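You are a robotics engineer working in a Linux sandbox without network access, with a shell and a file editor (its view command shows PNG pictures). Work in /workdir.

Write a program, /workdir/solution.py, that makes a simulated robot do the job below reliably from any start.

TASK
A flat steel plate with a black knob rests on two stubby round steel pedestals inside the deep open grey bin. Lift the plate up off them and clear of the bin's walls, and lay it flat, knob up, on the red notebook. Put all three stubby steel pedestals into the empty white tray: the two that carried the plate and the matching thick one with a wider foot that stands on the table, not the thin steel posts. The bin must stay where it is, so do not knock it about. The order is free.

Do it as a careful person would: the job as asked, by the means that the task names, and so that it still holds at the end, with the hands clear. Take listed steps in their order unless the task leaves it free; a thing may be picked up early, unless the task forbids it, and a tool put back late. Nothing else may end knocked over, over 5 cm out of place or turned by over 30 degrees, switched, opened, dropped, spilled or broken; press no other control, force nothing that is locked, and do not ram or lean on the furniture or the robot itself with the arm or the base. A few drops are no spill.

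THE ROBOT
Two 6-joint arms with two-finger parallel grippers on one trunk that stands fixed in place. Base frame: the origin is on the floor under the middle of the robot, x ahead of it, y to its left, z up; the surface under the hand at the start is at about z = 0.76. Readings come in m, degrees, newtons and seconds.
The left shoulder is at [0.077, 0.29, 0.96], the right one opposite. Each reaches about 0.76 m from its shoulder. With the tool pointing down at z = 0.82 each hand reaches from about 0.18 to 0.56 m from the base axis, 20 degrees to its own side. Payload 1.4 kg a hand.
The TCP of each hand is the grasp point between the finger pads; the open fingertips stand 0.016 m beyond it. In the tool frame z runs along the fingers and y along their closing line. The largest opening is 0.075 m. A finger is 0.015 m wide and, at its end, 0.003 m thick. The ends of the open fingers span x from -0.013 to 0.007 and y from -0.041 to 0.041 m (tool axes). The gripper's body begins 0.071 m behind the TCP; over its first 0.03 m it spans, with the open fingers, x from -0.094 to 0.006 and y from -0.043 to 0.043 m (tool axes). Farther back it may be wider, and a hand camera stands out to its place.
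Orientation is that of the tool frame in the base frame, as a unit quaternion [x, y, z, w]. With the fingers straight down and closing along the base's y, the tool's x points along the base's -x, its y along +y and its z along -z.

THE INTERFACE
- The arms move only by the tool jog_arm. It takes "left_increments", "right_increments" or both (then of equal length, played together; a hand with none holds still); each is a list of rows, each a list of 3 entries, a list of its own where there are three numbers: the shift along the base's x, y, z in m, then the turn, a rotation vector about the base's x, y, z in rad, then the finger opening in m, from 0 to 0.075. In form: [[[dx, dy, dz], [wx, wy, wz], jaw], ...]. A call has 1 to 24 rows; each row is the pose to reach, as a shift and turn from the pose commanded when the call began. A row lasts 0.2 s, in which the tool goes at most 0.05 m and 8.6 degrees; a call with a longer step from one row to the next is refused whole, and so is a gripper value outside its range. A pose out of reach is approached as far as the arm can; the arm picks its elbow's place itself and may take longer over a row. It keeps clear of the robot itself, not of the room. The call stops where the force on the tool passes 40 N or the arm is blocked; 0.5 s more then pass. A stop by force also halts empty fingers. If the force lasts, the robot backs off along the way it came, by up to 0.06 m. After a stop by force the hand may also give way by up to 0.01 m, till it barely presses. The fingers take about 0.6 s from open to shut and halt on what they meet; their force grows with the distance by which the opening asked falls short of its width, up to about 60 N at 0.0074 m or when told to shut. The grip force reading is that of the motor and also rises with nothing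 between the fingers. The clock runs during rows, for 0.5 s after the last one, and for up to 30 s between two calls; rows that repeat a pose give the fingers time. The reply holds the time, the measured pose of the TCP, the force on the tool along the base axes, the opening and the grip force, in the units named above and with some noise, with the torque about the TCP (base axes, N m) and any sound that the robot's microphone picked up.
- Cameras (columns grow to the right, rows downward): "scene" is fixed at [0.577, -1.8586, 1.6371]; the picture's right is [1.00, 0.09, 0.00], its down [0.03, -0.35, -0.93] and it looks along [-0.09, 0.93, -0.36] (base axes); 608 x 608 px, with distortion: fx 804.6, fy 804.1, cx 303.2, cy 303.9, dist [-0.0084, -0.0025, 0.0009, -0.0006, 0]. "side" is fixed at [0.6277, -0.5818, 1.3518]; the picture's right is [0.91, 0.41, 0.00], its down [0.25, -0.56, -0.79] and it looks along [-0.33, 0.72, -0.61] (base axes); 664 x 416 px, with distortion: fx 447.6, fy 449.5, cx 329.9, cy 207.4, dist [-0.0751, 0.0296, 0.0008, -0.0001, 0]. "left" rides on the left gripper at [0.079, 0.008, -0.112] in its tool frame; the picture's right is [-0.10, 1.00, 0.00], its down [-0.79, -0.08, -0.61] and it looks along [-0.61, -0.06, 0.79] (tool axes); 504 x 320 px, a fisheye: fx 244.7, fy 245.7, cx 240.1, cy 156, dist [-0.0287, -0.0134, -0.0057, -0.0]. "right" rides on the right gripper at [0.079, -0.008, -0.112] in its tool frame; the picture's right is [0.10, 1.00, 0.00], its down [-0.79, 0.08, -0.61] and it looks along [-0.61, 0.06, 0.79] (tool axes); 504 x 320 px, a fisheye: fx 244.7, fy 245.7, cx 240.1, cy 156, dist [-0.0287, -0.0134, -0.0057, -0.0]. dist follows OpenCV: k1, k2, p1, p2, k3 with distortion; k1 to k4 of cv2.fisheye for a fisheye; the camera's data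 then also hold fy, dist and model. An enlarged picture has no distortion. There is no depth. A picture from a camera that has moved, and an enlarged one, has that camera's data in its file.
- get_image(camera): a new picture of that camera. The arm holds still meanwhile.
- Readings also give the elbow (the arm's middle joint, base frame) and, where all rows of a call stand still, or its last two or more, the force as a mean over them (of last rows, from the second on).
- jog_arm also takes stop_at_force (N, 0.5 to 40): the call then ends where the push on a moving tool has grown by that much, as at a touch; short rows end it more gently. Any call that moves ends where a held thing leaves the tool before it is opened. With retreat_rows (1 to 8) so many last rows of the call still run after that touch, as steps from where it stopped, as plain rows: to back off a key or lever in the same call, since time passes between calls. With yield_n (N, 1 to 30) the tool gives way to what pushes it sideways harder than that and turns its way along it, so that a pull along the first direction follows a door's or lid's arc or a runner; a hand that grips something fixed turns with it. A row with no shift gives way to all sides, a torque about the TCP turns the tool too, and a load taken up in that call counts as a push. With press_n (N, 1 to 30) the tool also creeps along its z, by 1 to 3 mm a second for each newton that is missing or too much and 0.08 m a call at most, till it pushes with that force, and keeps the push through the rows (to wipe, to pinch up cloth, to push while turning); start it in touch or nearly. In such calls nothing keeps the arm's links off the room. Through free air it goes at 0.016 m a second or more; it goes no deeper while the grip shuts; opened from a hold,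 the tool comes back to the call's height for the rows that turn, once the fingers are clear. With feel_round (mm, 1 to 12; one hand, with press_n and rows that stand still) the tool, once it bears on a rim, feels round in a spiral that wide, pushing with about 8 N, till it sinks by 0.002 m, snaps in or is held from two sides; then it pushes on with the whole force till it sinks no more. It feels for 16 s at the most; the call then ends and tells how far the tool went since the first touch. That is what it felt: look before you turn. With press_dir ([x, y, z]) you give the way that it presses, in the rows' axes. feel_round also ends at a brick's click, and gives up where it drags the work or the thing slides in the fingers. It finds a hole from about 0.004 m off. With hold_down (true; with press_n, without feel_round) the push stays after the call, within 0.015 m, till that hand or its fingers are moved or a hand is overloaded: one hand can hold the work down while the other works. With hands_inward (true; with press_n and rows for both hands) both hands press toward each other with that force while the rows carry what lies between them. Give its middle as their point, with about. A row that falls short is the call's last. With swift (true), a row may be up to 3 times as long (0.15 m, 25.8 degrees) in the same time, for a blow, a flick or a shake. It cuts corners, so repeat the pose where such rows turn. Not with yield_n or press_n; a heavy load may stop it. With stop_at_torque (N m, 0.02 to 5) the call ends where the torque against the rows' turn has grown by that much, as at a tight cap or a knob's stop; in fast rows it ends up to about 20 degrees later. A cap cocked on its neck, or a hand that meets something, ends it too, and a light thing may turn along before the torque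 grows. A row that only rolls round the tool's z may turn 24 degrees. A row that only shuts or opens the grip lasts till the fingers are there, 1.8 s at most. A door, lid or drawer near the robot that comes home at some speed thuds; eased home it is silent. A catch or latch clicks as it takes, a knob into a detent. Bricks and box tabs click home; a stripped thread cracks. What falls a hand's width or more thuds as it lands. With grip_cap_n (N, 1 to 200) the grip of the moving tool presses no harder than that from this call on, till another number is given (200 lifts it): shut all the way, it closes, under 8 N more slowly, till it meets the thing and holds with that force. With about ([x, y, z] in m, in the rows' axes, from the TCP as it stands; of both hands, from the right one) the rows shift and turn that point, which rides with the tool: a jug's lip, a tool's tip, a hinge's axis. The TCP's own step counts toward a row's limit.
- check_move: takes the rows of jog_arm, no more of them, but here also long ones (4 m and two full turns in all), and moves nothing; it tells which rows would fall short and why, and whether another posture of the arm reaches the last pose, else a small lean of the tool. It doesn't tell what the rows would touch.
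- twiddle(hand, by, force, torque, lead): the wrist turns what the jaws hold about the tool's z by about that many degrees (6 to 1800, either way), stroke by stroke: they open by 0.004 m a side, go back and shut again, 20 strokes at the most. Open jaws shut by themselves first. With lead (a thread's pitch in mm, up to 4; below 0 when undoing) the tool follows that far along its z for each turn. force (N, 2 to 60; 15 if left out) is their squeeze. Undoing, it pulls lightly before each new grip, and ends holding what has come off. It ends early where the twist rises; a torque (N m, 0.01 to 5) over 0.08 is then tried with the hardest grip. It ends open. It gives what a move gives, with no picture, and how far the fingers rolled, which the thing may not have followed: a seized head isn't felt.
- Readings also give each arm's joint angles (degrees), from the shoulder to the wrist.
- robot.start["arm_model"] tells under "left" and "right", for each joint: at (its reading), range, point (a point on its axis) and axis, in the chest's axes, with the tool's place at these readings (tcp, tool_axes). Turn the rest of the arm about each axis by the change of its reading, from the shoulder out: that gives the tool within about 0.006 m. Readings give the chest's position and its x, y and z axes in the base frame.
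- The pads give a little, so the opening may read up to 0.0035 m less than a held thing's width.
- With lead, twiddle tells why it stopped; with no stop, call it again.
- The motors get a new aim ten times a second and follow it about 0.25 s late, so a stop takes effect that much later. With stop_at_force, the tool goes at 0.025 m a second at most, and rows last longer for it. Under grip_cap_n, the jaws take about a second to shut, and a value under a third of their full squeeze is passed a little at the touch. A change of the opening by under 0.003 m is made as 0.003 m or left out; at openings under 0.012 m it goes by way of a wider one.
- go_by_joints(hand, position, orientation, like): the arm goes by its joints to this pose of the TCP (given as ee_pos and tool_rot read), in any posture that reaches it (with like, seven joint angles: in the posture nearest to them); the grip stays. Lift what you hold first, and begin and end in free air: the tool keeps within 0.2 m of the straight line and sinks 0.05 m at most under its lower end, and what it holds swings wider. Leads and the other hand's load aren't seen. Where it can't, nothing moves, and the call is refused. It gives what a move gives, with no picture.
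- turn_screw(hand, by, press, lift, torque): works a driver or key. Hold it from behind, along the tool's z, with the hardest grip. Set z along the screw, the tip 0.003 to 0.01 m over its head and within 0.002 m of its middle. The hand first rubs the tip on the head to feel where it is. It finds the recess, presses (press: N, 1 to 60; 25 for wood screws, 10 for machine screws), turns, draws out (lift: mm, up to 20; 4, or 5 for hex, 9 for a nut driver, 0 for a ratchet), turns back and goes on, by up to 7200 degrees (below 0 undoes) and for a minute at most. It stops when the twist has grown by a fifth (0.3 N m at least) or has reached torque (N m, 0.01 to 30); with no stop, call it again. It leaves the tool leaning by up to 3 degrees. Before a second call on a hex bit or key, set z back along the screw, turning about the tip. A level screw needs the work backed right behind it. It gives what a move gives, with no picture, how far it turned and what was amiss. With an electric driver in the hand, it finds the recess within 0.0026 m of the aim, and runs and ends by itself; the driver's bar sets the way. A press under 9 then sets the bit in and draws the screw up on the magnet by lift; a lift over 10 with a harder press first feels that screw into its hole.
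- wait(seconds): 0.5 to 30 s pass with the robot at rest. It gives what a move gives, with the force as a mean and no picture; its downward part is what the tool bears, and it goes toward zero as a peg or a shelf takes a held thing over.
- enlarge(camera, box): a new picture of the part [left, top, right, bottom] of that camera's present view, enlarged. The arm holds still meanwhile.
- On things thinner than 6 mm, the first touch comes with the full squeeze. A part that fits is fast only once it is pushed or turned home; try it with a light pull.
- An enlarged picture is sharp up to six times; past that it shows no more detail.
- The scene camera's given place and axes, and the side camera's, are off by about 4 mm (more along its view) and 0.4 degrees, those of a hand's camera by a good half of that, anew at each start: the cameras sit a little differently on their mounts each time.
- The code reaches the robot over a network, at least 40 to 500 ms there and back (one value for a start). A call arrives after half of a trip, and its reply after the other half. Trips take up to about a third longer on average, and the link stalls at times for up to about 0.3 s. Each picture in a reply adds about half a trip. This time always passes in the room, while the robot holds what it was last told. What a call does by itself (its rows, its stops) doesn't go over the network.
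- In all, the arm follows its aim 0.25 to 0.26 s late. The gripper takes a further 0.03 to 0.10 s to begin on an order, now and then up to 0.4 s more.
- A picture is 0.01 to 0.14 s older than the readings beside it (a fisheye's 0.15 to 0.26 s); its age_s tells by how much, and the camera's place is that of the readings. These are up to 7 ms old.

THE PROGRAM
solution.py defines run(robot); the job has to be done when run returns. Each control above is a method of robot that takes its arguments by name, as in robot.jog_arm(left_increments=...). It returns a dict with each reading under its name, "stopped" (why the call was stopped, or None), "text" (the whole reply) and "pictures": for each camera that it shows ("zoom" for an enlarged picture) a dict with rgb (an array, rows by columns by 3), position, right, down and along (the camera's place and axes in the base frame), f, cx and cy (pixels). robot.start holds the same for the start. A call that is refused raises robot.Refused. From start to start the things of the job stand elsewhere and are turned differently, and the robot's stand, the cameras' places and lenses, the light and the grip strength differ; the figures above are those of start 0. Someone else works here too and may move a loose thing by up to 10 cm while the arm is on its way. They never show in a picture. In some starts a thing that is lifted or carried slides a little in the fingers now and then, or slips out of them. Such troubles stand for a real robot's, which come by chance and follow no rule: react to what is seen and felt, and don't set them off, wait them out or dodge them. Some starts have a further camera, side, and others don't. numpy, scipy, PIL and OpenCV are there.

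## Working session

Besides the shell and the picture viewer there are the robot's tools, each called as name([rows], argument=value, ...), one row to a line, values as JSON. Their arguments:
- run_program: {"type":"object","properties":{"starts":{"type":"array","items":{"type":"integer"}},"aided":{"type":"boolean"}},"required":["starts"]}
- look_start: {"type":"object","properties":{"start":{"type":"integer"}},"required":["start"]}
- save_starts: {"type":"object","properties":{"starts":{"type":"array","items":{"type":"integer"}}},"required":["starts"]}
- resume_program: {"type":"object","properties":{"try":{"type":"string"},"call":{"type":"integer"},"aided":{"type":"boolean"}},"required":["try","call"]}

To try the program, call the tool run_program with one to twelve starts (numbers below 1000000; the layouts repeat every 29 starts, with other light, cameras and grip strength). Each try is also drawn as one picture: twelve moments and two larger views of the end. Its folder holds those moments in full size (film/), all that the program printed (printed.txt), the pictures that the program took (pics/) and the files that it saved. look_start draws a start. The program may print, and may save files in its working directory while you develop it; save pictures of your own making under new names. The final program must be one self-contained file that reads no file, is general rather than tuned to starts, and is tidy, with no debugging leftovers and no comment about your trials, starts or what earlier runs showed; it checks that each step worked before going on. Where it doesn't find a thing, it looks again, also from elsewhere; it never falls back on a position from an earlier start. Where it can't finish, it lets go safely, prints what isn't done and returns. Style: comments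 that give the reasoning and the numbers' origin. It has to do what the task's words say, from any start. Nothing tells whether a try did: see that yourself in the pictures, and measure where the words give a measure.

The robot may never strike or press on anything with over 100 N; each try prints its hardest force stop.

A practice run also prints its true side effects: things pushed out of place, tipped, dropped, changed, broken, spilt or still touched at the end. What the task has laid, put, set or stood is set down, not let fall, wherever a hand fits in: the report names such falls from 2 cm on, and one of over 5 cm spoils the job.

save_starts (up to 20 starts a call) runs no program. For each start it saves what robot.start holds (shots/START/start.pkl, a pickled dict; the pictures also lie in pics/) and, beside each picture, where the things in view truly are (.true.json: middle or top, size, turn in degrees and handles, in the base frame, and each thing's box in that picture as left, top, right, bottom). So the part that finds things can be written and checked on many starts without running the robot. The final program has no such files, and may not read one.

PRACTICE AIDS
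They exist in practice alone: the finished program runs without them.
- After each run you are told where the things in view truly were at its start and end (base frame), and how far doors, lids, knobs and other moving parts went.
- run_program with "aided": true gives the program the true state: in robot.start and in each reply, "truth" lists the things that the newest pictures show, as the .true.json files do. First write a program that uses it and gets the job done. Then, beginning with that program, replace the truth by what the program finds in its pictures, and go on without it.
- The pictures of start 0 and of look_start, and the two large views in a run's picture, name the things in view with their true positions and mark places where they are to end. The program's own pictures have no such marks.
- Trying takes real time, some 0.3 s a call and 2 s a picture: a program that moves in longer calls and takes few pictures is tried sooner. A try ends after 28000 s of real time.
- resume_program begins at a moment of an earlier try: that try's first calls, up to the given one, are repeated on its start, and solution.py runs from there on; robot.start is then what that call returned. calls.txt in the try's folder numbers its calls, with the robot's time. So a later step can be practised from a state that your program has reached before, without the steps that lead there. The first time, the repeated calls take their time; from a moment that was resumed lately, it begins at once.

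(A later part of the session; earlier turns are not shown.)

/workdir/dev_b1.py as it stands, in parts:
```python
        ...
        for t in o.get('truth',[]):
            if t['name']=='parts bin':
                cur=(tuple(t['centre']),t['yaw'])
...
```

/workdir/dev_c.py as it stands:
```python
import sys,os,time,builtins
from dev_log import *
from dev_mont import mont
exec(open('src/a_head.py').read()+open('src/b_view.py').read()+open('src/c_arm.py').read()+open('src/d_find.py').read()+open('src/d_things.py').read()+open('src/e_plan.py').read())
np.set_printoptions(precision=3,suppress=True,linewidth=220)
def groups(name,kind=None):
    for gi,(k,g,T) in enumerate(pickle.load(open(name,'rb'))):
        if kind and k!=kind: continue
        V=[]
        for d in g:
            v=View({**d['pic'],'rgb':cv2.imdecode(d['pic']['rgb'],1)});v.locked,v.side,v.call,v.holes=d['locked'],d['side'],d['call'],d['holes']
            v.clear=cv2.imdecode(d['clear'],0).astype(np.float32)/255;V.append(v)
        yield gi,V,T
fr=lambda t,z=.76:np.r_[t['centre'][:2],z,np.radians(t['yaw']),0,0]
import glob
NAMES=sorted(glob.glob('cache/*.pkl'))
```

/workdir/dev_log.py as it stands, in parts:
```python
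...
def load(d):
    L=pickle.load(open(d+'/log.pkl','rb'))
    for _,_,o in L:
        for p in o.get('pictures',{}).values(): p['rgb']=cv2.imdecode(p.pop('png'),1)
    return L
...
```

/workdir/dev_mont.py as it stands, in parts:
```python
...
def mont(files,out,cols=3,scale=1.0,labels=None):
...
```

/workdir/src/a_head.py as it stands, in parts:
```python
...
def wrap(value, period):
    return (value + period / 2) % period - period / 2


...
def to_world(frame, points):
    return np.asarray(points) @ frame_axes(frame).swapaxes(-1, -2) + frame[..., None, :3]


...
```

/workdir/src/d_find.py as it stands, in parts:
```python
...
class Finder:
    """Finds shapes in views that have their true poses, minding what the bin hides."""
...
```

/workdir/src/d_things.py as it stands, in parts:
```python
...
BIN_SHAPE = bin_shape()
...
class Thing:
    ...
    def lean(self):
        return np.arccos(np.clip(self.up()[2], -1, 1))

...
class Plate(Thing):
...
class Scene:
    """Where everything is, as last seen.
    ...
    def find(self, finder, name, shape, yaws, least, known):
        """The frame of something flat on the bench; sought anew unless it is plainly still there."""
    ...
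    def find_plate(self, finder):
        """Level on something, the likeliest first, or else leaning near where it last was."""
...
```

```bash
cd /workdir && export OMP_NUM_THREADS=1 OPENBLAS_NUM_THREADS=1 && (time python3 dev_cache.py runs/021_start21) 2>&1 | tail -5; cat > dev_q1.py <<'E'
exec(open('dev_c.py').read())
for n in NAMES:
    for gi,(k,g,T) in enumerate(pickle.load(open(n,'rb'))):
        t=T.get('bath lid')
        if k=='survey' and t:
            ex={a:b for a,b in t.items() if a not in('name','size','box','handles','centre','yaw')}
            if any('til' in a or 'lean' in a or 'axis' in a for a in ex) or not (abs(t['centre'][2]-.816)<.003 or abs(t['centre'][2]-.788)<.003): print(n,gi,len(g),np.round(t['centre'],3),t['yaw'],ex)
E
python3 dev_q1.py | cut -c1-260
```

```text
runs/021_start21 [ 0.013 -0.013] [('s', 13), ('h', 1), ('s', 15), ('s', 15), ('h', 1), ('s', 15), ('h', 1), ('s', 15), ('h', 1), ('s', 15), ('h', 1), ('s', 15), ('h', 1), ('s', 15), ('h', 1), ('s', 15), ('h', 1), ('s', 15), ('h', 1), ('s', 15), ('h', 1), ('s', 15), ('h', 1), ('s', 15), ('h', 1), ('s', 15), ('h', 1), ('s', 15), ('h', 1), ('s', 15), ('s', 15), ('s', 15), ('h', 1), ('s', 15), ('h', 1), ('s', 15)]

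real	0m34.996s
user	0m29.637s
sys	0m4.205s
cache/008_start3.pkl 0 8 [ 0.5   -0.155  0.816] -90.0 {'tilt': 0, 'foot_top_z': [0.802, 0.83]}
cache/008_start3.pkl 2 6 [ 0.472 -0.154  0.808] -90.0 {'tilt': 34, 'foot_top_z': [0.764, 0.853]}
cache/008_start3.pkl 3 6 [ 0.472 -0.154  0.808] -90.0 {'tilt': 34, 'foot_top_z': [0.764, 0.853]}
cache/008_start3.pkl 4 6 [ 0.472 -0.154  0.808] -90.0 {'tilt': 34, 'foot_top_z': [0.764, 0.853]}
cache/008_start3.pkl 5 6 [ 0.472 -0.154  0.808] -90.0 {'tilt': 34, 'foot_top_z': [0.764, 0.853]}
cache/008_start3.pkl 6 6 [ 0.472 -0.154  0.808] -90.0 {'tilt': 34, 'foot_top_z': [0.764, 0.853]}
cache/008_start3.pkl 7 6 [ 0.472 -0.154  0.808] -90.0 {'tilt': 34, 'foot_top_z': [0.764, 0.853]}
cache/008_start3.pkl 8 6 [ 0.472 -0.154  0.808] -90.0 {'tilt': 34, 'foot_top_z': [0.764, 0.853]}
cache/008_start3.pkl 9 6 [ 0.472 -0.154  0.808] -90.0 {'tilt': 34, 'foot_top_z': [0.764, 0.853]}
cache/008_start3.pkl 10 6 [ 0.472 -0.154  0.808] -90.0 {'tilt': 34, 'foot_top_z': [0.764, 0.853]}
cache/008_start3.pkl 12 6 [ 0.5   -0.164  0.807] -81.0 {'tilt': 21, 'foot_top_z': [0.764, 0.849]}
cache/009_start0.pkl 0 8 [ 0.5   -0.155  0.816] -90.0 {'tilt': 0, 'foot_top_z': [0.802, 0.83]}
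cache/009_start0.pkl 2 6 [0.511 0.052 0.792] 180.0 {'tilt': 0, 'foot_top_z': [0.778, 0.806]}
cache/009_start0.pkl 4 6 [0.455 0.236 0.787] 84.0 {'tilt': 0, 'foot_top_z': [0.773, 0.801]}
cache/009_start0.pkl 6 6 [0.455 0.236 0.787] 84.0 {'tilt': 0, 'foot_top_z': [0.773, 0.801]}
cache/009_start0.pkl 8 6 [0.455 0.236 0.787] 84.0 {'tilt': 0, 'foot_top_z': [0.773, 0.801]}
cache/009_start0.pkl 10 6 [0.455 0.236 0.787] 84.0 {'tilt': 0, 'foot_top_z': [0.773, 0.801]}
cache/009_start0.pkl 11 6 [0.455 0.236 0.787] 84.0 {'tilt': 0, 'foot_top_z': [0.773, 0.801]}
cache/009_start0.pkl 12 6 [0.455 0.236 0.787] 84.0 {'tilt': 0, 'foot_top_z': [0.773, 0.801]}
cache/009_start1.pkl 0 8 [ 0.45  -0.155  0.816] -90.0 {'tilt': 0, 'foot_top_z': [0.802, 0.83]}
cache/009_start1.pkl 2 6 [0.463 0.049 0.792] 180.0 {'tilt': 0, 'foot_top_z': [0.778, 0.806]}
cache/009_start1.pkl 4 6 [0.459 0.233 0.787] 175.0 {'tilt': 0, 'foot_top_z': [0.773, 0.801]}
cache/009_start1.pkl 6 6 [0.459 0.233 0.787] 175.0 {'tilt': 0, 'foot_top_z': [0.773, 0.801]}
cache/009_start1.pkl 8 6 [0.459 0.233 0.787] 175.0 {'tilt': 0, 'foot_top_z': [0.773, 0.801]}
cache/009_start1.pkl 10 6 [0.459 0.233 0.787] 175.0 {'tilt': 0, 'foot_top_z': [0.773, 0.801]}
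cache/009_start4.pkl 0 8 [ 0.5   -0.155  0.816] -90.0 {'tilt': 0, 'foot_top_z': [0.802, 0.83]}
cache/009_start4.pkl 2 6 [0.528 0.047 0.792] 177.0 {'tilt': 0, 'foot_top_z': [0.778, 0.806]}
cache/009_start4.pkl 4 6 [0.507 0.263 0.787] 131.0 {'tilt': 0, 'foot_top_z': [0.773, 0.801]}
cache/009_start4.pkl 6 6 [0.507 0.263 0.787] 131.0 {'tilt': 0, 'foot_top_z': [0.773, 0.801]}
cache/009_start4.pkl 8 6 [0.507 0.263 0.787] 131.0 {'tilt': 0, 'foot_top_z': [0.773, 0.801]}
cache/009_start4.pkl 10 6 [0.507 0.263 0.787] 131.0 {'tilt': 0, 'foot_top_z': [0.773, 0.801]}
cache/009_start4.pkl 12 6 [0.507 0.263 0.787] 131.0 {'tilt': 0, 'foot_top_z': [0.773, 0.801]}
cache/009_start5.pkl 0 8 [ 0.55  -0.155  0.816] -90.0 {'tilt': 0, 'foot_top_z': [0.802, 0.83]}
cache/009_start5.pkl 2 6 [0.557 0.054 0.792] -165.0 {'tilt': 0, 'foot_top_z': [0.778, 0.806]}
cache/009_start5.pkl 4 6 [0.564 0.243 0.787] -120.0 {'tilt': 0, 'foot_top_z': [0.773, 0.801]}
cache/009_start5.pkl 6 6 [0.564 0.243 0.787] -120.0 {'tilt': 0, 'foot_top_z': [0.773, 0.801]}
cache/009_start5.pkl 8 6 [0.564 0.243 0.787] -120.0 {'tilt': 0, 'foot_top_z': [0.773, 0.801]}
cache/009_start5.pkl 10 6 [0.564 0.243 0.787] -120.0 {'tilt': 0, 'foot_top_z': [0.773, 0.801]}
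cache/009_start5.pkl 11 6 [0.564 0.243 0.787] -120.0 {'tilt': 0, 'foot_top_z': [0.773, 0.801]}
cache/009_start6.pkl 0 8 [ 0.5   -0.155  0.816] -90.0 {'tilt': 0, 'foot_top_z': [0.802, 0.83]}
cache/009_start6.pkl 2 6 [0.459 0.212 0.787] -171.0 {'tilt': 0, 'foot_top_z': [0.773, 0.801]}
cache/009_start6.pkl 4 6 [0.459 0.212 0.787] -171.0 {'tilt': 0, 'foot_top_z': [0.773, 0.801]}
cache/009_start6.pkl 6 6 [0.459 0.212 0.787] -171.0 {'tilt': 0, 'foot_top_z': [0.773, 0.801]}
cache/009_start6.pkl 8 6 [0.459 0.212 0.787] -171.0 {'tilt': 0, 'foot_top_z': [0.773, 0.801]}
cache/009_start6.pkl 10 6 [0.459 0.212 0.787] -171.0 {'tilt': 0, 'foot_top_z': [0.773, 0.801]}
cache/009_start6.pkl 11 6 [0.459 0.212 0.787] -171.0 {'tilt': 0, 'foot_top_z': [0.773, 0.801]}
cache/009_start7.pkl 0 8 [ 0.5   -0.155  0.816] -90.0 {'tilt': 0, 'foot_top_z': [0.802, 0.83]}
cache/009_start7.pkl 2 6 [0.509 0.052 0.792] -169.0 {'tilt': 0, 'foot_top_z': [0.778, 0.806]}
cache/009_start7.pkl 4 6 [0.443 0.281 0.787] -122.0 {'tilt': 0, 'foot_top_z': [0.773, 0.801]}
cache/009_start7.pkl 6 6 [0.443 0.281 0.787] -122.0 {'tilt': 0, 'foot_top_z': [0.773, 0.801]}
cache/009_start7.pkl 8 6 [0.443 0.281 0.787] -122.0 {'tilt': 0, 'foot_top_z': [0.773, 0.801]}
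cache/009_start7.pkl 10 6 [0.443 0.281 0.787] -122.0 {'tilt': 0, 'foot_top_z': [0.773, 0.801]}
cache/009_start7.pkl 11 6 [0.443 0.281 0.787] -122.0 {'tilt': 0, 'foot_top_z': [0.773, 0.801]}
cache/009_start8.pkl 0 8 [ 0.55  -0.205  0.816] -90.0 {'tilt': 0, 'foot_top_z': [0.802, 0.83]}
cache/009_start8.pkl 2 6 [ 0.522 -0.208  0.808] -90.0 {'tilt': 34, 'foot_top_z': [0.764, 0.853]}
cache/009_start8.pkl 3 6 [ 0.522 -0.208  0.808] -90.0 {'tilt': 34, 'foot_top_z': [0.764, 0.853]}
cache/010_start0.pkl 0 13 [ 0.5   -0.155  0.816] -90.0 {'tilt': 0, 'foot_top_z': [0.802, 0.83]}
cache/010_start0.pkl 2 11 [0.516 0.047 0.792] 179.0 {'tilt': 0, 'foot_top_z': [0.778, 0.806]}
cache/010_start0.pkl 4 11 [0.464 0.235 0.787] 84.0 {'tilt': 0, 'foot_top_z': [0.773, 0.801]}
cache/010_start0.pkl 6 11 [0.464 0.235 0.787] 84.0 {'tilt': 0, 'foot_top_z': [0.773, 0.801]}
cache/010_start0.pkl 8 11 [0.464 0.235 0.787] 84.0 {'tilt': 0, 'foot_top_z': [0.773, 0.801]}
cache/010_start0.pkl 10 11 [0.464 0.235 0.787] 84.0 {'tilt': 0, 'foot_top_z': [0.773, 0.801]}
cache/010_start3.pkl 0 13 [ 0.5   -0.155  0.816] -90.0 {'tilt': 0, 'foot_top_z': [0.802, 0.83]}
cache/010_start3.pkl 2 11 [0.49  0.053 0.792] 176.0 {'tilt': 0, 'foot_top_z': [0.778, 0.806]}
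cache/010_start3.pkl 4 11 [0.437 0.268 0.787] 98.0 {'tilt': 0, 'foot_top_z': [0.773, 0.801]}
cache/010_start3.pkl 6 11 [0.437 0.268 0.787] 98.0 {'tilt': 0, 'foot_top_z': [0.773, 0.801]}
cache/010_start3.pkl 8 11 [0.437 0.268 0.787] 98.0 {'tilt': 0, 'foot_top_z': [0.773, 0.801]}
cache/010_start3.pkl 9 11 [0.437 0.268 0.787] 98.0 {'tilt': 0, 'foot_top_z': [0.773, 0.801]}
cache/010_start3.pkl 11 11 [0.437 0.268 0.787] 98.0 {'tilt': 0, 'foot_top_z': [0.773, 0.801]}
cache/011_start10.pkl 0 13 [ 0.5   -0.155  0.816] -90.0 {'tilt': 0, 'foot_top_z': [0.802, 0.83]}
cache/011_start10.pkl 2 11 [0.449 0.248 0.787] -135.0 {'tilt': 0, 'foot_top_z': [0.773, 0.801]}
cache/011_start10.pkl 4 11 [0.449 0.248 0.787] -135.0 {'tilt': 0, 'foot_top_z': [0.773, 0.801]}
cache/011_start10.pkl 6 11 [0.449 0.248 0.787] -135.0 {'tilt': 0, 'foot_top_z': [0.773, 0.801]}
cache/011_start10.pkl 8 11 [0.449 0.248 0.787] -135.0 {'tilt': 0, 'foot_top_z': [0.773, 0.801]}
cache/011_start4.pkl 0 13 [ 0.5   -0.155  0.816] -90.0 {'tilt': 0, 'foot_top_z': [0.802, 0.83]}
cache/011_start4.pkl 2 11 [0.531 0.045 0.792] 180.0 {'tilt': 0, 'foot_top_z': [0.778, 0.806]}
cache/011_start4.pkl 4 11 [0.508 0.27  0.787] 135.0 {'tilt': 0, 'foot_top_z': [0.773, 0.801]}
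cache/011_start4.pkl 6 11 [0.508 0.27  0.787] 135.0 {'tilt': 0, 'foot_top_z': [0.773, 0.801]}
cache/011_start4.pkl 8 11 [0.508 0.27  0.787] 135.0 {'tilt': 0, 'foot_top_z': [0.773, 0.801]}
cache/011_start4.pkl 10 11 [0.508 0.27  0.787] 135.0 {'tilt': 0, 'foot_top_z': [0.773, 0.801]}
cache/011_start4.pkl 12 11 [0.508 0.27  0.787] 135.0 {'tilt': 0, 'foot_top_z': [0.773, 0.801]}
cache/011_start5.pkl 0 13 [ 0.55  -0.155  0.816] -90.0 {'tilt': 0, 'foot_top_z': [0.802, 0.83]}
cache/011_start5.pkl 2 11 [0.562 0.052 0.792] -170.0 {'tilt': 0, 'foot_top_z': [0.778, 0.806]}
cache/011_start5.pkl 4 11 [0.572 0.247 0.787] -115.0 {'tilt': 0, 'foot_top_z': [0.773, 0.801]}
cache/011_start5.pkl 6 11 [0.572 0.247 0.787] -115.0 {'tilt': 0, 'foot_top_z': [0.773, 0.801]}
cache/011_start5.pkl 8 11 [0.572 0.247 0.787] -115.0 {'tilt': 0, 'foot_top_z': [0.773, 0.801]}
cache/011_start5.pkl 10 11 [0.572 0.247 0.787] -115.0 {'tilt': 0, 'foot_top_z': [0.773, 0.801]}
cache/011_start7.pkl 0 13 [ 0.5   -0.155  0.816] -90.0 {'tilt': 0, 'foot_top_z': [0.802, 0.83]}
cache/011_start7.pkl 2 11 [0.512 0.051 0.792] 180.0 {'tilt': 0, 'foot_top_z': [0.778, 0.806]}
cache/011_start7.pkl 4 11 [0.45  0.28  0.787] -115.0 {'tilt': 0, 'foot_top_z': [0.773, 0.801]}
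cache/011_start7.pkl 6 11 [0.45  0.28  0.787] -115.0 {'tilt': 0, 'foot_top_z': [0.773, 0.801]}
cache/011_start7.pkl 8 11 [0.45  0.28  0.787] -115.0 {'tilt': 0, 'foot_top_z': [0.773, 0.801]}
cache/011_start7.pkl 10 11 [0.45  0.28  0.787] -115.0 {'tilt': 0, 'foot_top_z': [0.773, 0.801]}
cache/011_start7.pkl 11 11 [0.45  0.28  0.787] -115.0 {'tilt': 0, 'foot_top_z': [0.773, 0.801]}
cache/011_start7.pkl 12 15 [0.45  0.28  0.787] -115.0 {'tilt': 0, 'foot_top_z': [0.773, 0.801]}
cache/011_start7.pkl 13 11 [0.45  0.28  0.787] -115.0 {'tilt': 0, 'foot_top_z': [0.773, 0.801]}
cache/011_start7.pkl 15 11 [0.45  0.28  0.787] -115.0 {'tilt': 0, 'foot_top_z': [0.773, 0.801]}
cache/011_start7.pkl 16 11 [0.45  0.28  0.787] -115.0 {'tilt': 0, 'foot_top_z': [0.773, 0.801]}
cache/011_start7.pkl 17 11 [0.45  0.28  0.787] -115.0 {'tilt': 0, 'foot_top_z': [0.773, 0.801]}
cache/011_start7.pkl 18 11 [0.45  0.28  0.787] -115.0 {'tilt': 0, 'foot_top_z': [0.773, 0.801]}
cache/011_start7.pkl 19 11 [0.45  0.28  0.787] -115.0 {'tilt': 0, 'foot_top_z': [0.773, 0.801]}
cache/011_start7.pkl 21 11 [0.45  0.28  0.787] -115.0 {'tilt': 0, 'foot_top_z': [0.773, 0.801]}
cache/011_start8.pkl 0 13 [ 0.55  -0.205  0.816] -90.0 {'tilt': 0, 'foot_top_z': [0.802, 0.83]}
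cache/011_start8.pkl 2 11 [0.553 0.019 0.792] -89.0 {'tilt': 0, 'foot_top_z': [0.778, 0.806]}
cache/011_start8.pkl 4 11 [0.571 0.289 0.787] 1.0 {'tilt': 0, 'foot_top_z': [0.773, 0.801]}
cache/011_start8.pkl 6 11 [0.571 0.289 0.787] 1.0 {'tilt': 0, 'foot_top_z': [0.773, 0.801]}
cache/011_start8.pkl 8 11 [0.571 0.289 0.787] 1.0 {'tilt': 0, 'foot_top_z': [0.773, 0.801]}
cache/011_start8.pkl 10 11 [0.571 0.289 0.787] 1.0 {'tilt': 0, 'foot_top_z': [0.773, 0.801]}
cache/011_start8.pkl 11 11 [0.571 0.289 0.787] 1.0 {'tilt': 0, 'foot_top_z': [0.773, 0.801]}
cache/011_start8.pkl 12 11 [0.571 0.289 0.787] 1.0 {'tilt': 0, 'foot_top_z': [0.773, 0.801]}
cache/011_start8.pkl 13 11 [0.571 0.289 0.787] 1.0 {'tilt': 0, 'foot_top_z': [0.773, 0.801]}
cache/011_start8.pkl 14 11 [0.571 0.289 0.787] 1.0 {'tilt': 0, 'foot_top_z': [0.773, 0.801]}
cache/011_start8.pkl 16 11 [0.571 0.289 0.787] 1.0 {'tilt': 0, 'foot_top_z': [0.773, 0.801]}
cache/011_start9.pkl 0 13 [ 0.45  -0.205  0.816] -90.0 {'tilt': 0, 'foot_top_z': [0.802, 0.83]}
cache/011_start9.pkl 2 11 [0.451 0.007 0.792] -180.0 {'tilt': 0, 'foot_top_z': [0.778, 0.806]}
cache/011_start9.pkl 4 11 [0.383 0.277 0.787] 180.0 {'tilt': 0, 'foot_top_z': [0.773, 0.801]}
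cache/011_start9.pkl 6 11 [0.383 0.277 0.787] 180.0 {'tilt': 0, 'foot_top_z': [0.773, 0.801]}
cache/011_start9.pkl 8 11 [0.383 0.277 0.787] 180.0 {'tilt': 0, 'foot_top_z': [0.773, 0.801]}
cache/011_start9.pkl 10 11 [0.383 0.277 0.787] 180.0 {'tilt': 0, 'foot_top_z': [0.773, 0.801]}
cache/013_start11.pkl 0 13 [ 0.5   -0.205  0.816] -90.0 {'tilt': 0, 'foot_top_z': [0.802, 0.83]}
cache/013_start11.pkl 2 11 [ 0.472 -0.204  0.808] -90.0 {'tilt': 34, 'foot_top_z': [0.764, 0.853]}
cache/013_start11.pkl 4 15 [ 0.441 -0.406  0.774] -179.0 {'tilt': 0, 'foot_top_z': [0.76, 0.788]}
cache/013_start11.pkl 6 11 [0.513 0.003 0.792] -179.0 {'tilt': 0, 'foot_top_z': [0.778, 0.806]}
cache/013_start11.pkl 8 11 [0.505 0.275 0.787] 141.0 {'tilt': 0, 'foot_top_z': [0.773, 0.801]}
cache/013_start11.pkl 10 11 [0.505 0.275 0.787] 141.0 {'tilt': 0, 'foot_top_z': [0.773, 0.801]}
cache/013_start11.pkl 12 11 [0.505 0.275 0.787] 141.0 {'tilt': 0, 'foot_top_z': [0.773, 0.801]}
cache/013_start11.pkl 14 11 [0.505 0.275 0.787] 141.0 {'tilt': 0, 'foot_top_z': [0.773, 0.801]}
cache/013_start13.pkl 0 13 [ 0.5   -0.205  0.816] -90.0 {'tilt': 0, 'foot_top_z': [0.802, 0.83]}
cache/013_start13.pkl 2 11 [0.511 0.002 0.792] 180.0 {'tilt': 0, 'foot_top_z': [0.778, 0.806]}
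cache/013_start13.pkl 4 11 [0.512 0.001 0.792] -180.0 {'tilt': 0, 'foot_top_z': [0.778, 0.806]}
cache/013_start13.pkl 6 11 [0.444 0.307 0.787] 95.0 {'tilt': 0, 'foot_top_z': [0.773, 0.801]}
cache/013_start13.pkl 8 11 [0.444 0.307 0.787] 95.0 {'tilt': 0, 'foot_top_z': [0.773, 0.801]}
cache/013_start13.pkl 10 11 [0.444 0.307 0.787] 95.0 {'tilt': 0, 'foot_top_z': [0.773, 0.801]}
cache/013_start13.pkl 12 11 [0.444 0.307 0.787] 95.0 {'tilt': 0, 'foot_top_z': [0.773, 0.801]}
cache/013_start13.pkl 14 11 [0.444 0.307 0.787] 95.0 {'tilt': 0, 'foot_top_z': [0.773, 0.801]}
cache/013_start14.pkl 0 13 [ 0.5   -0.105  0.816] -90.0 {'tilt': 0, 'foot_top_z': [0.802, 0.83]}
cache/013_start14.pkl 2 11 [0.466 0.349 0.787] -154.0 {'tilt': 0, 'foot_top_z': [0.773, 0.801]}
cache/013_start14.pkl 4 11 [0.466 0.349 0.787] -154.0 {'tilt': 0, 'foot_top_z': [0.773, 0.801]}
cache/013_start14.pkl 6 11 [0.466 0.349 0.787] -154.0 {'tilt': 0, 'foot_top_z': [0.773, 0.801]}
cache/013_start14.pkl 8 11 [0.466 0.349 0.787] -154.0 {'tilt': 0, 'foot_top_z': [0.773, 0.801]}
cache/013_start14.pkl 10 11 [0.466 0.349 0.787] -154.0 {'tilt': 0, 'foot_top_z': [0.773, 0.801]}
cache/013_start14.pkl 12 11 [0.466 0.349 0.787] -154.0 {'tilt': 0, 'foot_top_z': [0.773, 0.801]}
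cache/013_start14.pkl 14 11 [0.466 0.349 0.787] -154.0 {'tilt': 0, 'foot_top_z': [0.773, 0.801]}
cache/013_start15.pkl 0 13 [ 0.45  -0.205  0.816] -90.0 {'tilt': 0, 'foot_top_z': [0.802, 0.83]}
cache/013_start15.pkl 2 11 [ 0.468 -0.178  0.811] -90.0 {'tilt': 21, 'foot_top_z': [0.764, 0.859]}
cache/013_start15.pkl 3 11 [ 0.468 -0.178  0.811] -90.0 {'tilt': 21, 'foot_top_z': [0.764, 0.859]}
cache/013_start15.pkl 4 11 [ 0.468 -0.178  0.811] -90.0 {'tilt': 21, 'foot_top_z': [0.764, 0.859]}
cache/013_start15.pkl 5 11 [ 0.468 -0.178  0.811] -90.0 {'tilt': 21, 'foot_top_z': [0.764, 0.859]}
cache/013_start15.pkl 6 11 [ 0.468 -0.178  0.811] -90.0 {'tilt': 21, 'foot_top_z': [0.764, 0.859]}
cache/013_start16.pkl 0 13 [ 0.55  -0.155  0.816] -90.0 {'tilt': 0, 'foot_top_z': [0.802, 0.83]}
cache/013_start16.pkl 2 11 [0.47  0.091 0.792] -64.0 {'tilt': 0, 'foot_top_z': [0.778, 0.806]}
cache/013_start16.pkl 4 11 [0.542 0.32  0.787] -49.0 {'tilt': 0, 'foot_top_z': [0.773, 0.801]}
cache/013_start16.pkl 6 11 [0.542 0.32  0.787] -49.0 {'tilt': 0, 'foot_top_z': [0.773, 0.801]}
cache/013_start16.pkl 8 11 [0.542 0.32  0.787] -49.0 {'tilt': 0, 'foot_top_z': [0.773, 0.801]}
cache/013_start16.pkl 10 15 [0.542 0.32  0.787] -49.0 {'tilt': 0, 'foot_top_z': [0.773, 0.801]}
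cache/013_start16.pkl 12 11 [0.542 0.32  0.787] -49.0 {'tilt': 0, 'foot_top_z': [0.773, 0.801]}
cache/013_start16.pkl 14 11 [0.547 0.32  0.787] -54.0 {'tilt': 0, 'foot_top_z': [0.773, 0.801]}
cache/013_start16.pkl 15 11 [0.547 0.32  0.787] -54.0 {'tilt': 0, 'foot_top_z': [0.773, 0.801]}
cache/013_start16.pkl 17 11 [0.547 0.32  0.787] -54.0 {'tilt': 0, 'foot_top_z': [0.773, 0.801]}
cache/013_start16.pkl 19 15 [0.547 0.32  0.787] -54.0 {'tilt': 0, 'foot_top_z': [0.773, 0.801]}
cache/013_start16.pkl 21 15 [0.547 0.32  0.787] -54.0 {'tilt': 0, 'foot_top_z': [0.773, 0.801]}
cache/013_start16.pkl 23 11 [0.547 0.32  0.787] -54.0 {'tilt': 0, 'foot_top_z': [0.773, 0.801]}
cache/013_start17.pkl 0 13 [ 0.55  -0.205  0.816] -90.0 {'tilt': 0, 'foot_top_z': [0.802, 0.83]}
cache/013_start17.pkl 2 11 [ 0.546 -0.203  0.816] -89.0 {'tilt': 0, 'foot_top_z': [0.802, 0.83]}
cache/013_start17.pkl 4 11 [0.563 0.003 0.792] -178.0 {'tilt': 0, 'foot_top_z': [0.778, 0.806]}
cache/013_start17.pkl 6 11 [0.527 0.223 0.787] -93.0 {'tilt': 0, 'foot_top_z': [0.773, 0.801]}
cache/013_start17.pkl 8 11 [0.527 0.223 0.787] -93.0 {'tilt': 0, 'foot_top_z': [0.773, 0.801]}
cache/013_start17.pkl 10 11 [0.527 0.223 0.787] -93.0 {'tilt': 0, 'foot_top_z': [0.773, 0.801]}
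cache/013_start17.pkl 12 15 [0.527 0.223 0.787] -93.0 {'tilt': 0, 'foot_top_z': [0.773, 0.801]}
cache/013_start17.pkl 14 11 [0.527 0.223 0.787] -93.0 {'tilt': 0, 'foot_top_z': [0.773, 0.801]}
cache/013_start17.pkl 15 11 [0.527 0.223 0.787] -93.0 {'tilt': 0, 'foot_top_z': [0.773, 0.801]}
cache/013_start17.pkl 17 11 [0.527 0.223 0.787] -93.0 {'tilt': 0, 'foot_top_z': [0.773, 0.801]}
cache/014_start19.pkl 0 13 [ 0.55  -0.155  0.816] -90.0 {'tilt': 0, 'foot_top_z': [0.802, 0.83]}
cache/014_start19.pkl 2 15 [0.561 0.052 0.792] -180.0 {'tilt': 0, 'foot_top_z': [0.778, 0.806]}
cache/014_start19.pkl 4 15 [0.529 0.318 0.787] 146.0 {'tilt': 0, 'foot_top_z': [0.773, 0.801]}
cache/014_start19.pkl 6 15 [0.529 0.318 0.787] 146.0 {'tilt': 0, 'foot_top_z': [0.773, 0.801]}
cache/014_start19.pkl 8 15 [0.529 0.318 0.787] 146.0 {'tilt': 0, 'foot_top_z': [0.773, 0.801]}
cache/014_start19.pkl 10 15 [0.529 0.318 0.787] 146.0 {'tilt': 0, 'foot_top_z': [0.773, 0.801]}
cache/014_start19.pkl 12 15 [0.529 0.318 0.787] 146.0 {'tilt': 0, 'foot_top_z': [0.773, 0.801]}
cache/014_start19.pkl 13 15 [0.529 0.318 0.787] 146.0 {'tilt': 0, 'foot_top_z': [0.773, 0.801]}
cache/014_start19.pkl 14 15 [0.529 0.318 0.787] 146.0 {'tilt': 0, 'foot_top_z': [0.773, 0.801]}
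cache/014_start19.pkl 15 15 [0.529 0.318 0.787] 146.0 {'tilt': 0, 'foot_top_z': [0.773, 0.801]}
cache/014_start19.pkl 16 15 [0.529 0.318 0.787] 146.0 {'tilt': 0, 'foot_top_z': [0.773, 0.801]}
cache/014_start19.pkl 17 15 [0.529 0.318 0.787] 146.0 {'tilt': 0, 'foot_top_z': [0.773, 0.801]}
cache/014_start21.pkl 0 13 [ 0.5   -0.105  0.816] -90.0 {'tilt': 0, 'foot_top_z': [0.802, 0.83]}
cache/014_start21.pkl 2 15 [ 0.552 -0.102  0.81 ] -88.0 {'tilt': 118, 'foot_top_z': [0.752, 0.867]}
cache/014_start21.pkl 4 15 [ 0.552 -0.103  0.807] -90.0 {'tilt': 122, 'foot_top_z': [0.75, 0.863]}
cache/014_start21.pkl 6 15 [ 0.552 -0.103  0.807] -90.0 {'tilt': 122, 'foot_top_z': [0.75, 0.863]}
cache/014_start21.pkl 8 15 [ 0.552 -0.103  0.807] -90.0 {'tilt': 122, 'foot_top_z': [0.75, 0.863]}
cache/014_start21.pkl 9 15 [ 0.552 -0.103  0.807] -90.0 {'tilt': 122, 'foot_top_z': [0.75, 0.863]}
cache/014_start21.pkl 11 15 [ 0.552 -0.103  0.807] -90.0 {'tilt': 122, 'foot_top_z': [0.75, 0.863]}
cache/014_start21.pkl 13 15 [ 0.552 -0.103  0.807] -90.0 {'tilt': 122, 'foot_top_z': [0.75, 0.863]}
cache/014_start21.pkl 14 15 [ 0.552 -0.103  0.807] -90.0 {'tilt': 122, 'foot_top_z': [0.75, 0.863]}
cache/014_start21.pkl 15 15 [ 0.552 -0.103  0.807] -90.0 {'tilt': 122, 'foot_top_z': [0.75, 0.863]}
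cache/014_start23.pkl 0 13 [ 0.5   -0.155  0.816] -90.0 {'tilt': 0, 'foot_top_z': [0.802, 0.83]}
cache/014_start23.pkl 2 15 [ 0.491 -0.156  0.816] -90.0 {'tilt': 0, 'foot_top_z': [0.802, 0.83]}
cache/014_start23.pkl 4 15 [0.511 0.052 0.792] 180.0 {'tilt': 0, 'foot_top_z': [0.778, 0.806]}
cache/014_start23.pkl 6 15 [0.474 0.302 0.787] 95.0 {'tilt': 0, 'foot_top_z': [0.773, 0.801]}
cache/014_start23.pkl 8 15 [0.474 0.302 0.787] 95.0 {'tilt': 0, 'foot_top_z': [0.773, 0.801]}
cache/014_start23.pkl 10 15 [0.474 0.302 0.787] 95.0 {'tilt': 0, 'foot_top_z': [0.773, 0.801]}
cache/014_start23.pkl 12 15 [0.474 0.302 0.787] 95.0 {'tilt': 0, 'foot_top_z': [0.773, 0.801]}
cache/014_start23.pkl 14 15 [0.474 0.302 0.787] 95.0 {'tilt': 0, 'foot_top_z': [0.773, 0.801]}
cache/021_start21.pkl 0 13 [ 0.5   -0.105  0.816] -90.0 {'tilt': 0, 'foot_top_z': [0.802, 0.83]}
cache/021_start21.pkl 2 15 [ 0.528 -0.113  0.808] -90.0 {'tilt': 34, 'foot_top_z': [0.764, 0.853]}
cache/021_start21.pkl 3 15 [ 0.528 -0.113  0.808] -90.0 {'tilt': 34, 'foot_top_z': [0.764, 0.853]}
cache/021_start21.pkl 5 15 [ 0.539 -0.341  0.774] -85.0 {'tilt': 0, 'foot_top_z': [0.76, 0.788]}
cache/021_start21.pkl 7 15 [ 0.468 -0.371  0.774] -85.0 {'tilt': 0, 'foot_top_z': [0.76, 0.788]}
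cache/021_start21.pkl 9 15 [0.527 0.11  0.792] -5.0 {'tilt': 0, 'foot_top_z': [0.778, 0.806]}
cache/021_start21.pkl 11 15 [0.443 0.29  0.787] -15.0 {'tilt': 0, 'foot_top_z': [0.773, 0.801]}
cache/021_start21.pkl 13 15 [0.443 0.29  0.787] -15.0 {'tilt': 0, 'foot_top_z': [0.773, 0.801]}
cache/021_start21.pkl 15 15 [0.443 0.29  0.787] -15.0 {'tilt': 0, 'foot_top_z': [0.773, 0.801]}
cache/021_start21.pkl 17 15 [0.443 0.29  0.787] -15.0 {'tilt': 0, 'foot_top_z': [0.773, 0.801]}
cache/021_start21.pkl 19 15 [0.443 0.29  0.787] -15.0 {'tilt': 0, 'foot_top_z': [0.773, 0.801]}
cache/021_start21.pkl 21 15 [0.443 0.29  0.787] -15.0 {'tilt': 0, 'foot_top_z': [0.773, 0.801]}
cache/021_start21.pkl 23 15 [0.443 0.29  0.787] -15.0 {'tilt': 0, 'foot_top_z': [0.773, 0.801]}
cache/021_start21.pkl 25 15 [0.443 0.29  0.787] -15.0 {'tilt': 0, 'foot_top_z': [0.773, 0.801]}
cache/021_start21.pkl 27 15 [0.443 0.29  0.787] -15.0 {'tilt': 0, 'foot_top_z': [0.773, 0.801]}
cache/021_start21.pkl 29 15 [0.443 0.29  0.787] -15.0 {'tilt': 0, 'foot_top_z': [0.773, 0.801]}
cache/021_start21.pkl 30 15 [0.443 0.29  0.787] -15.0 {'tilt': 0, 'foot_top_z': [0.773, 0.801]}
cache/021_start21.pkl 31 15 [0.443 0.29  0.787] -15.0 {'tilt': 0, 'foot_top_z': [0.773, 0.801]}
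cache/021_start21.pkl 33 15 [0.443 0.29  0.787] -15.0 {'tilt': 0, 'foot_top_z': [0.773, 0.801]}
cache/021_start21.pkl 35 15 [0.443 0.29  0.787] -15.0 {'tilt': 0, 'foot_top_z': [0.773, 0.801]}
```

```bash
cd /workdir && export OMP_NUM_THREADS=1 OPENBLAS_NUM_THREADS=1 && cat > dev_q2.py <<'E'
"""collect the surveys with a leaning plate -> lean/*.pkl"""
exec(open('dev_c.py').read())
os.makedirs('lean',exist_ok=True)
for n in (sys.argv[1:] or NAMES):
    G=pickle.load(open(n,'rb'))
    for gi,(k,g,T) in enumerate(G):
        t=T.get('bath lid')
        if k=='survey' and t and t['tilt']>3 and len(g)>=6:
            if n.startswith('cache/008') and gi not in (2,3,12): continue
            if n.startswith('cache/014_start21') and gi not in (2,4): continue
            pickle.dump([(k,g,T)],open('lean/%s_%d.pkl'%(n[6:-4],gi),'wb'))
E
python3 dev_q2.py; ls lean; cat > dev_q3.py <<'E'
exec(open('dev_c.py').read())
for n in (sys.argv[1:] or sorted(glob.glob('lean/*.pkl'))):
    for gi,V,T in groups(n):
        V=[v for v in V if v.locked];log=[]
        S=Scene();S.bin=fr(T['parts bin']);S.bin[3]=0 if abs(wrap(S.bin[3],np.pi))<.5 else S.bin[3]-np.pi/2*np.round(S.bin[3]/(np.pi/2))
        print=lambda *a:log.append(a)
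        S.bin=S.find(Finder(V),'bin',BIN_SHAPE,[0],.1,S.bin)
        S.plate=Plate(np.r_[S.bin[:2],.8,0,0,0])
        t0=time.time()
        try:
            p=S.find_plate(Finder(V,S.bin));res='err %.1f lean %.0f'%(1e3*np.linalg.norm(to_world(p.frame,[[0,0,.014]])[0]-T['bath lid']['centre']),np.degrees(p.lean()))
        except Trouble as e: res='TROUBLE'
        builtins.print(n[5:-4],len(V),'tilt',T['bath lid']['tilt'],res,[(a[1],a[2]) for a in log if a[0]=='   plate'],'%.1fs'%(time.time()-t0),flush=True)
E
python3 dev_q3.py
```

```text
008_start3_12.pkl
008_start3_2.pkl
008_start3_3.pkl
009_start8_2.pkl
009_start8_3.pkl
013_start11_2.pkl
013_start15_2.pkl
013_start15_3.pkl
013_start15_4.pkl
013_start15_5.pkl
013_start15_6.pkl
014_start21_2.pkl
014_start21_4.pkl
021_start21_2.pkl
021_start21_3.pkl
008_start3_12 6 tilt 21 err 1.0 lean 21 [(0.24, 0.29), (0.21, 0.01), (0.28, 0.02), (0.17, 0.08), (0.57, 0.6)] 28.0s
008_start3_2 6 tilt 34 err 0.9 lean 36 [(0.18, -0.03), (0.17, 0.02), (0.27, 0.01), (0.2, -0.01), (0.5, 0.42)] 23.8s
008_start3_3 6 tilt 34 err 1.0 lean 36 [(0.21, 0.11), (0.2, 0.01), (0.27, 0.01), (0.19, 0.01), (0.5, 0.49)] 23.9s
009_start8_2 6 tilt 34 err 1.2 lean 37 [(0.15, 0.02), (0.22, 0.01), (0.26, -0.0), (0.21, 0.04), (0.41, 0.37)] 25.2s
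009_start8_3 6 tilt 34 err 1.3 lean 36 [(0.24, 0.05), (0.22, 0.0), (0.29, -0.01), (0.22, 0.03), (0.47, 0.4)] 21.6s
013_start11_2 11 tilt 34 err 1.6 lean 36 [(0.18, 0.01), (0.23, 0.01), (0.27, 0.0), (0.18, 0.05), (0.48, 0.5)] 23.5s
013_start15_2 11 tilt 21 err 1.9 lean 20 [(0.15, 0.03), (0.21, 0.02), (0.27, 0.01), (0.21, 0.06), (0.37, 0.33)] 23.2s
013_start15_3 11 tilt 21 err 0.9 lean 20 [(0.19, 0.11), (0.22, 0.23), (0.28, 0.01), (0.23, -0.0), (0.37, 0.33)] 25.2s
013_start15_4 11 tilt 21 err 1.8 lean 19 [(0.19, 0.09), (0.22, 0.26), (0.27, 0.0), (0.18, 0.02), (0.38, 0.4)] 25.6s
013_start15_5 11 tilt 21 err 0.4 lean 20 [(0.16, 0.04), (0.2, 0.01), (0.24, -0.01), (0.22, 0.03), (0.37, 0.32)] 25.4s
013_start15_6 11 tilt 21 err 1.3 lean 20 [(0.18, 0.02), (0.2, 0.01), (0.27, 0.01), (0.21, -0.03), (0.36, 0.33)] 26.6s
014_start21_2 15 tilt 118 TROUBLE [(0.11, -0.04), (0.25, 0.55), (0.27, 0.02), (0.22, 0.02), (0.3, 0.56)] 27.6s
014_start21_4 15 tilt 122 TROUBLE [(0.11, 0.06), (0.28, 0.57), (0.28, 0.0), (0.22, 0.01), (0.28, 0.56)] 28.6s
021_start21_2 15 tilt 34 TROUBLE [(0.18, -0.04), (0.22, -0.0), (0.27, 0.01), (0.21, 0.04), (0.33, 0.31)] 29.5s
021_start21_3 15 tilt 34 err 1.5 lean 35 [(0.19, 0.06), (0.22, 0.02), (0.25, 0.01), (0.21, 0.04), (0.36, 0.29)] 29.3s
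```

```bash
cd /workdir && grep -n "plate \|Trouble" runs/021_start21/notes.txt | head -16 | cut -c1-140; cat runs/022_start102/printed.txt | head -20; cat runs/022_start109/printed.txt | head -20; cat dev_mont.py
```

```text
14:   plate 0.58 0.57 [ 0.5122 -0.1166  0.8024 -0.0013  0.      0.    ]
28:   choice plate [(0.66, 0.08), (inf, inf)]
36:76s Trouble: the left arm stopped in row 3 (left hand): the held thing left the tool; the commanded pose is now the measured one.
52:   plate 0.18 -0.03 [ 0.5082 -0.1305  0.8044 -0.0005  0.      0.    ]
53:   plate 0.22 0.0 [0.5268 0.0764 0.775  1.5307 0.     0.    ]
54:   plate 0.27 0.01 [0.5404 0.0837 0.7623 1.5347 0.     0.    ]
55:   plate 0.21 0.04 [ 0.4949 -0.0796  0.8833  0.      0.      0.    ]
56:   plate 0.47 0.13 [ 0.6104 -0.0878  0.8345  0.017  -0.0033  1.0594]
57:115s Trouble: the plate isn't in sight.
68:   plate 0.19 0.06 [ 0.5027 -0.1314  0.809  -0.0011  0.      0.    ]
69:   plate 0.22 0.02 [0.5263 0.0766 0.7753 1.531  0.     0.    ]
70:   plate 0.25 0.01 [0.5404 0.075  0.7595 1.5322 0.     0.    ]
71:   plate 0.21 0.04 [ 0.4956 -0.0773  0.8825 -0.001   0.      0.    ]
72:   plate 0.36 0.28 [ 0.5326 -0.1242  0.7955  0.0036  0.0029  0.6077]
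90:   choice plate [(6.42, 3.49), (inf, inf)]
91:   choice plate [(inf, inf), (1.23, 0.41)]
Trouble: the right arm stopped in row 2 (right hand): the held thing left the tool; the commanded pose is now the measured one.
Trouble: the plate isn't in sight.
Trouble: the plate isn't in sight.
Trouble: the right arm stopped in row 2 (right hand): the held thing left the tool; the commanded pose is now the measured one.
Trouble: the pedestal is no longer there.
Done: the plate lies on the notebook and three pedestals are in the tray.
Trouble: the right arm stopped in row 3 (right hand): the held thing left the tool; the commanded pose is now the measured one.
Trouble: the plate isn't in sight.
Trouble: the plate isn't in sight.
Trouble: the right arm stopped in row 1 (right hand): the held thing left the tool; the commanded pose is now the measured one.
Trouble: the plate isn't in sight.
Trouble: the right arm stopped in row 1 (right hand): the held thing left the tool; the commanded pose is now the measured one.
Done: the plate lies on the notebook and three pedestals are in the tray.
import sys,cv2,numpy as np
def mont(files,out,cols=3,scale=1.0,labels=None):
    ims=[cv2.imread(f) if isinstance(f,str) else f for f in files]
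    ims=[cv2.resize(i,None,fx=scale,fy=scale,interpolation=cv2.INTER_CUBIC if scale>1 else cv2.INTER_AREA) for i in ims]
    h=max(i.shape[0] for i in ims); w=max(i.shape[1] for i in ims)
    rows=(len(ims)+cols-1)//cols
    M=np.zeros((rows*h,cols*w,3),np.uint8)
    for k,i in enumerate(ims):
        i=i.copy()
        if labels: cv2.putText(i,str(labels[k]),(4,16),0,0.55,(0,255,255),2)
        M[k//cols*h:k//cols*h+i.shape[0],k%cols*w:k%cols*w+i.shape[1]]=i
    cv2.imwrite(out,M)
```

```bash
cd /workdir && export OMP_NUM_THREADS=1 OPENBLAS_NUM_THREADS=1 && cat > dev_q4.py <<'E'
exec(open('dev_c.py').read())
ims=[]
for n in sys.argv[1:]:
    for gi,V,T in groups(n):
        Z=[v for v in V if not v.fisheye and v.side=='right'][:4]
        ims+=[cv2.resize(v.rgb[...,::-1],(300,300),interpolation=cv2.INTER_AREA) for v in Z]+[np.zeros((300,300,3),np.uint8)]*(4-len(Z))
mont(ims,'v/q.png',4)
E
python3 dev_q4.py lean/021_start21_2.pkl lean/013_start15_2.pkl lean/014_start21_4.pkl; head -30 runs/022_start109/calls.txt | cut -c1-120; ls runs/022_start109/pics | head -12; cat runs/022_start109/pics/$(ls runs/022_start109/pics | grep json | sed -n 8p)
```

```text
1 3.6 s jog_arm
2 6.4 s jog_arm
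3 6.5 s get_image
4 11.1 s jog_arm
5 11.2 s get_image
6 11.4 s enlarge
7 14.1 s jog_arm
8 14.2 s get_image
9 14.4 s enlarge
10 16.9 s jog_arm
11 17.0 s get_image
12 17.2 s enlarge
13 20.6 s jog_arm
14 21.2 s get_image
15 25.2 s jog_arm
16 25.3 s get_image
17 25.6 s enlarge
18 28.7 s jog_arm
19 28.8 s get_image
20 29.0 s enlarge
21 32.1 s jog_arm
22 32.2 s get_image
23 34.9 s jog_arm
24 59.7 s jog_arm
25 61.7 s jog_arm
26 61.8 s get_image
27 63.5 s jog_arm
28 64.3 s jog_arm
29 65.1 s jog_arm
30 65.9 s jog_arm
000_left.json
000_left.png
000_right.json
000_right.png
000_scene.json
000_scene.png
000_side.json
000_side.png
004_right.json
004_right.png
006_right.json
006_right.png
{"position": [0.3797, -0.2221, 1.0703], "right": [-0.6198, 0.7843, 0.0251], "down": [0.514, 0.3816, 0.7683], "along": [0.593, 0.489, -0.6397], "f": 244.7, "cx": 240.1, "cy": 156.0, "fy": 245.7, "dist": [-0.0287, -0.0134, -0.0057, -0.0], "model": "fisheye", "age_s": 0.212}
```

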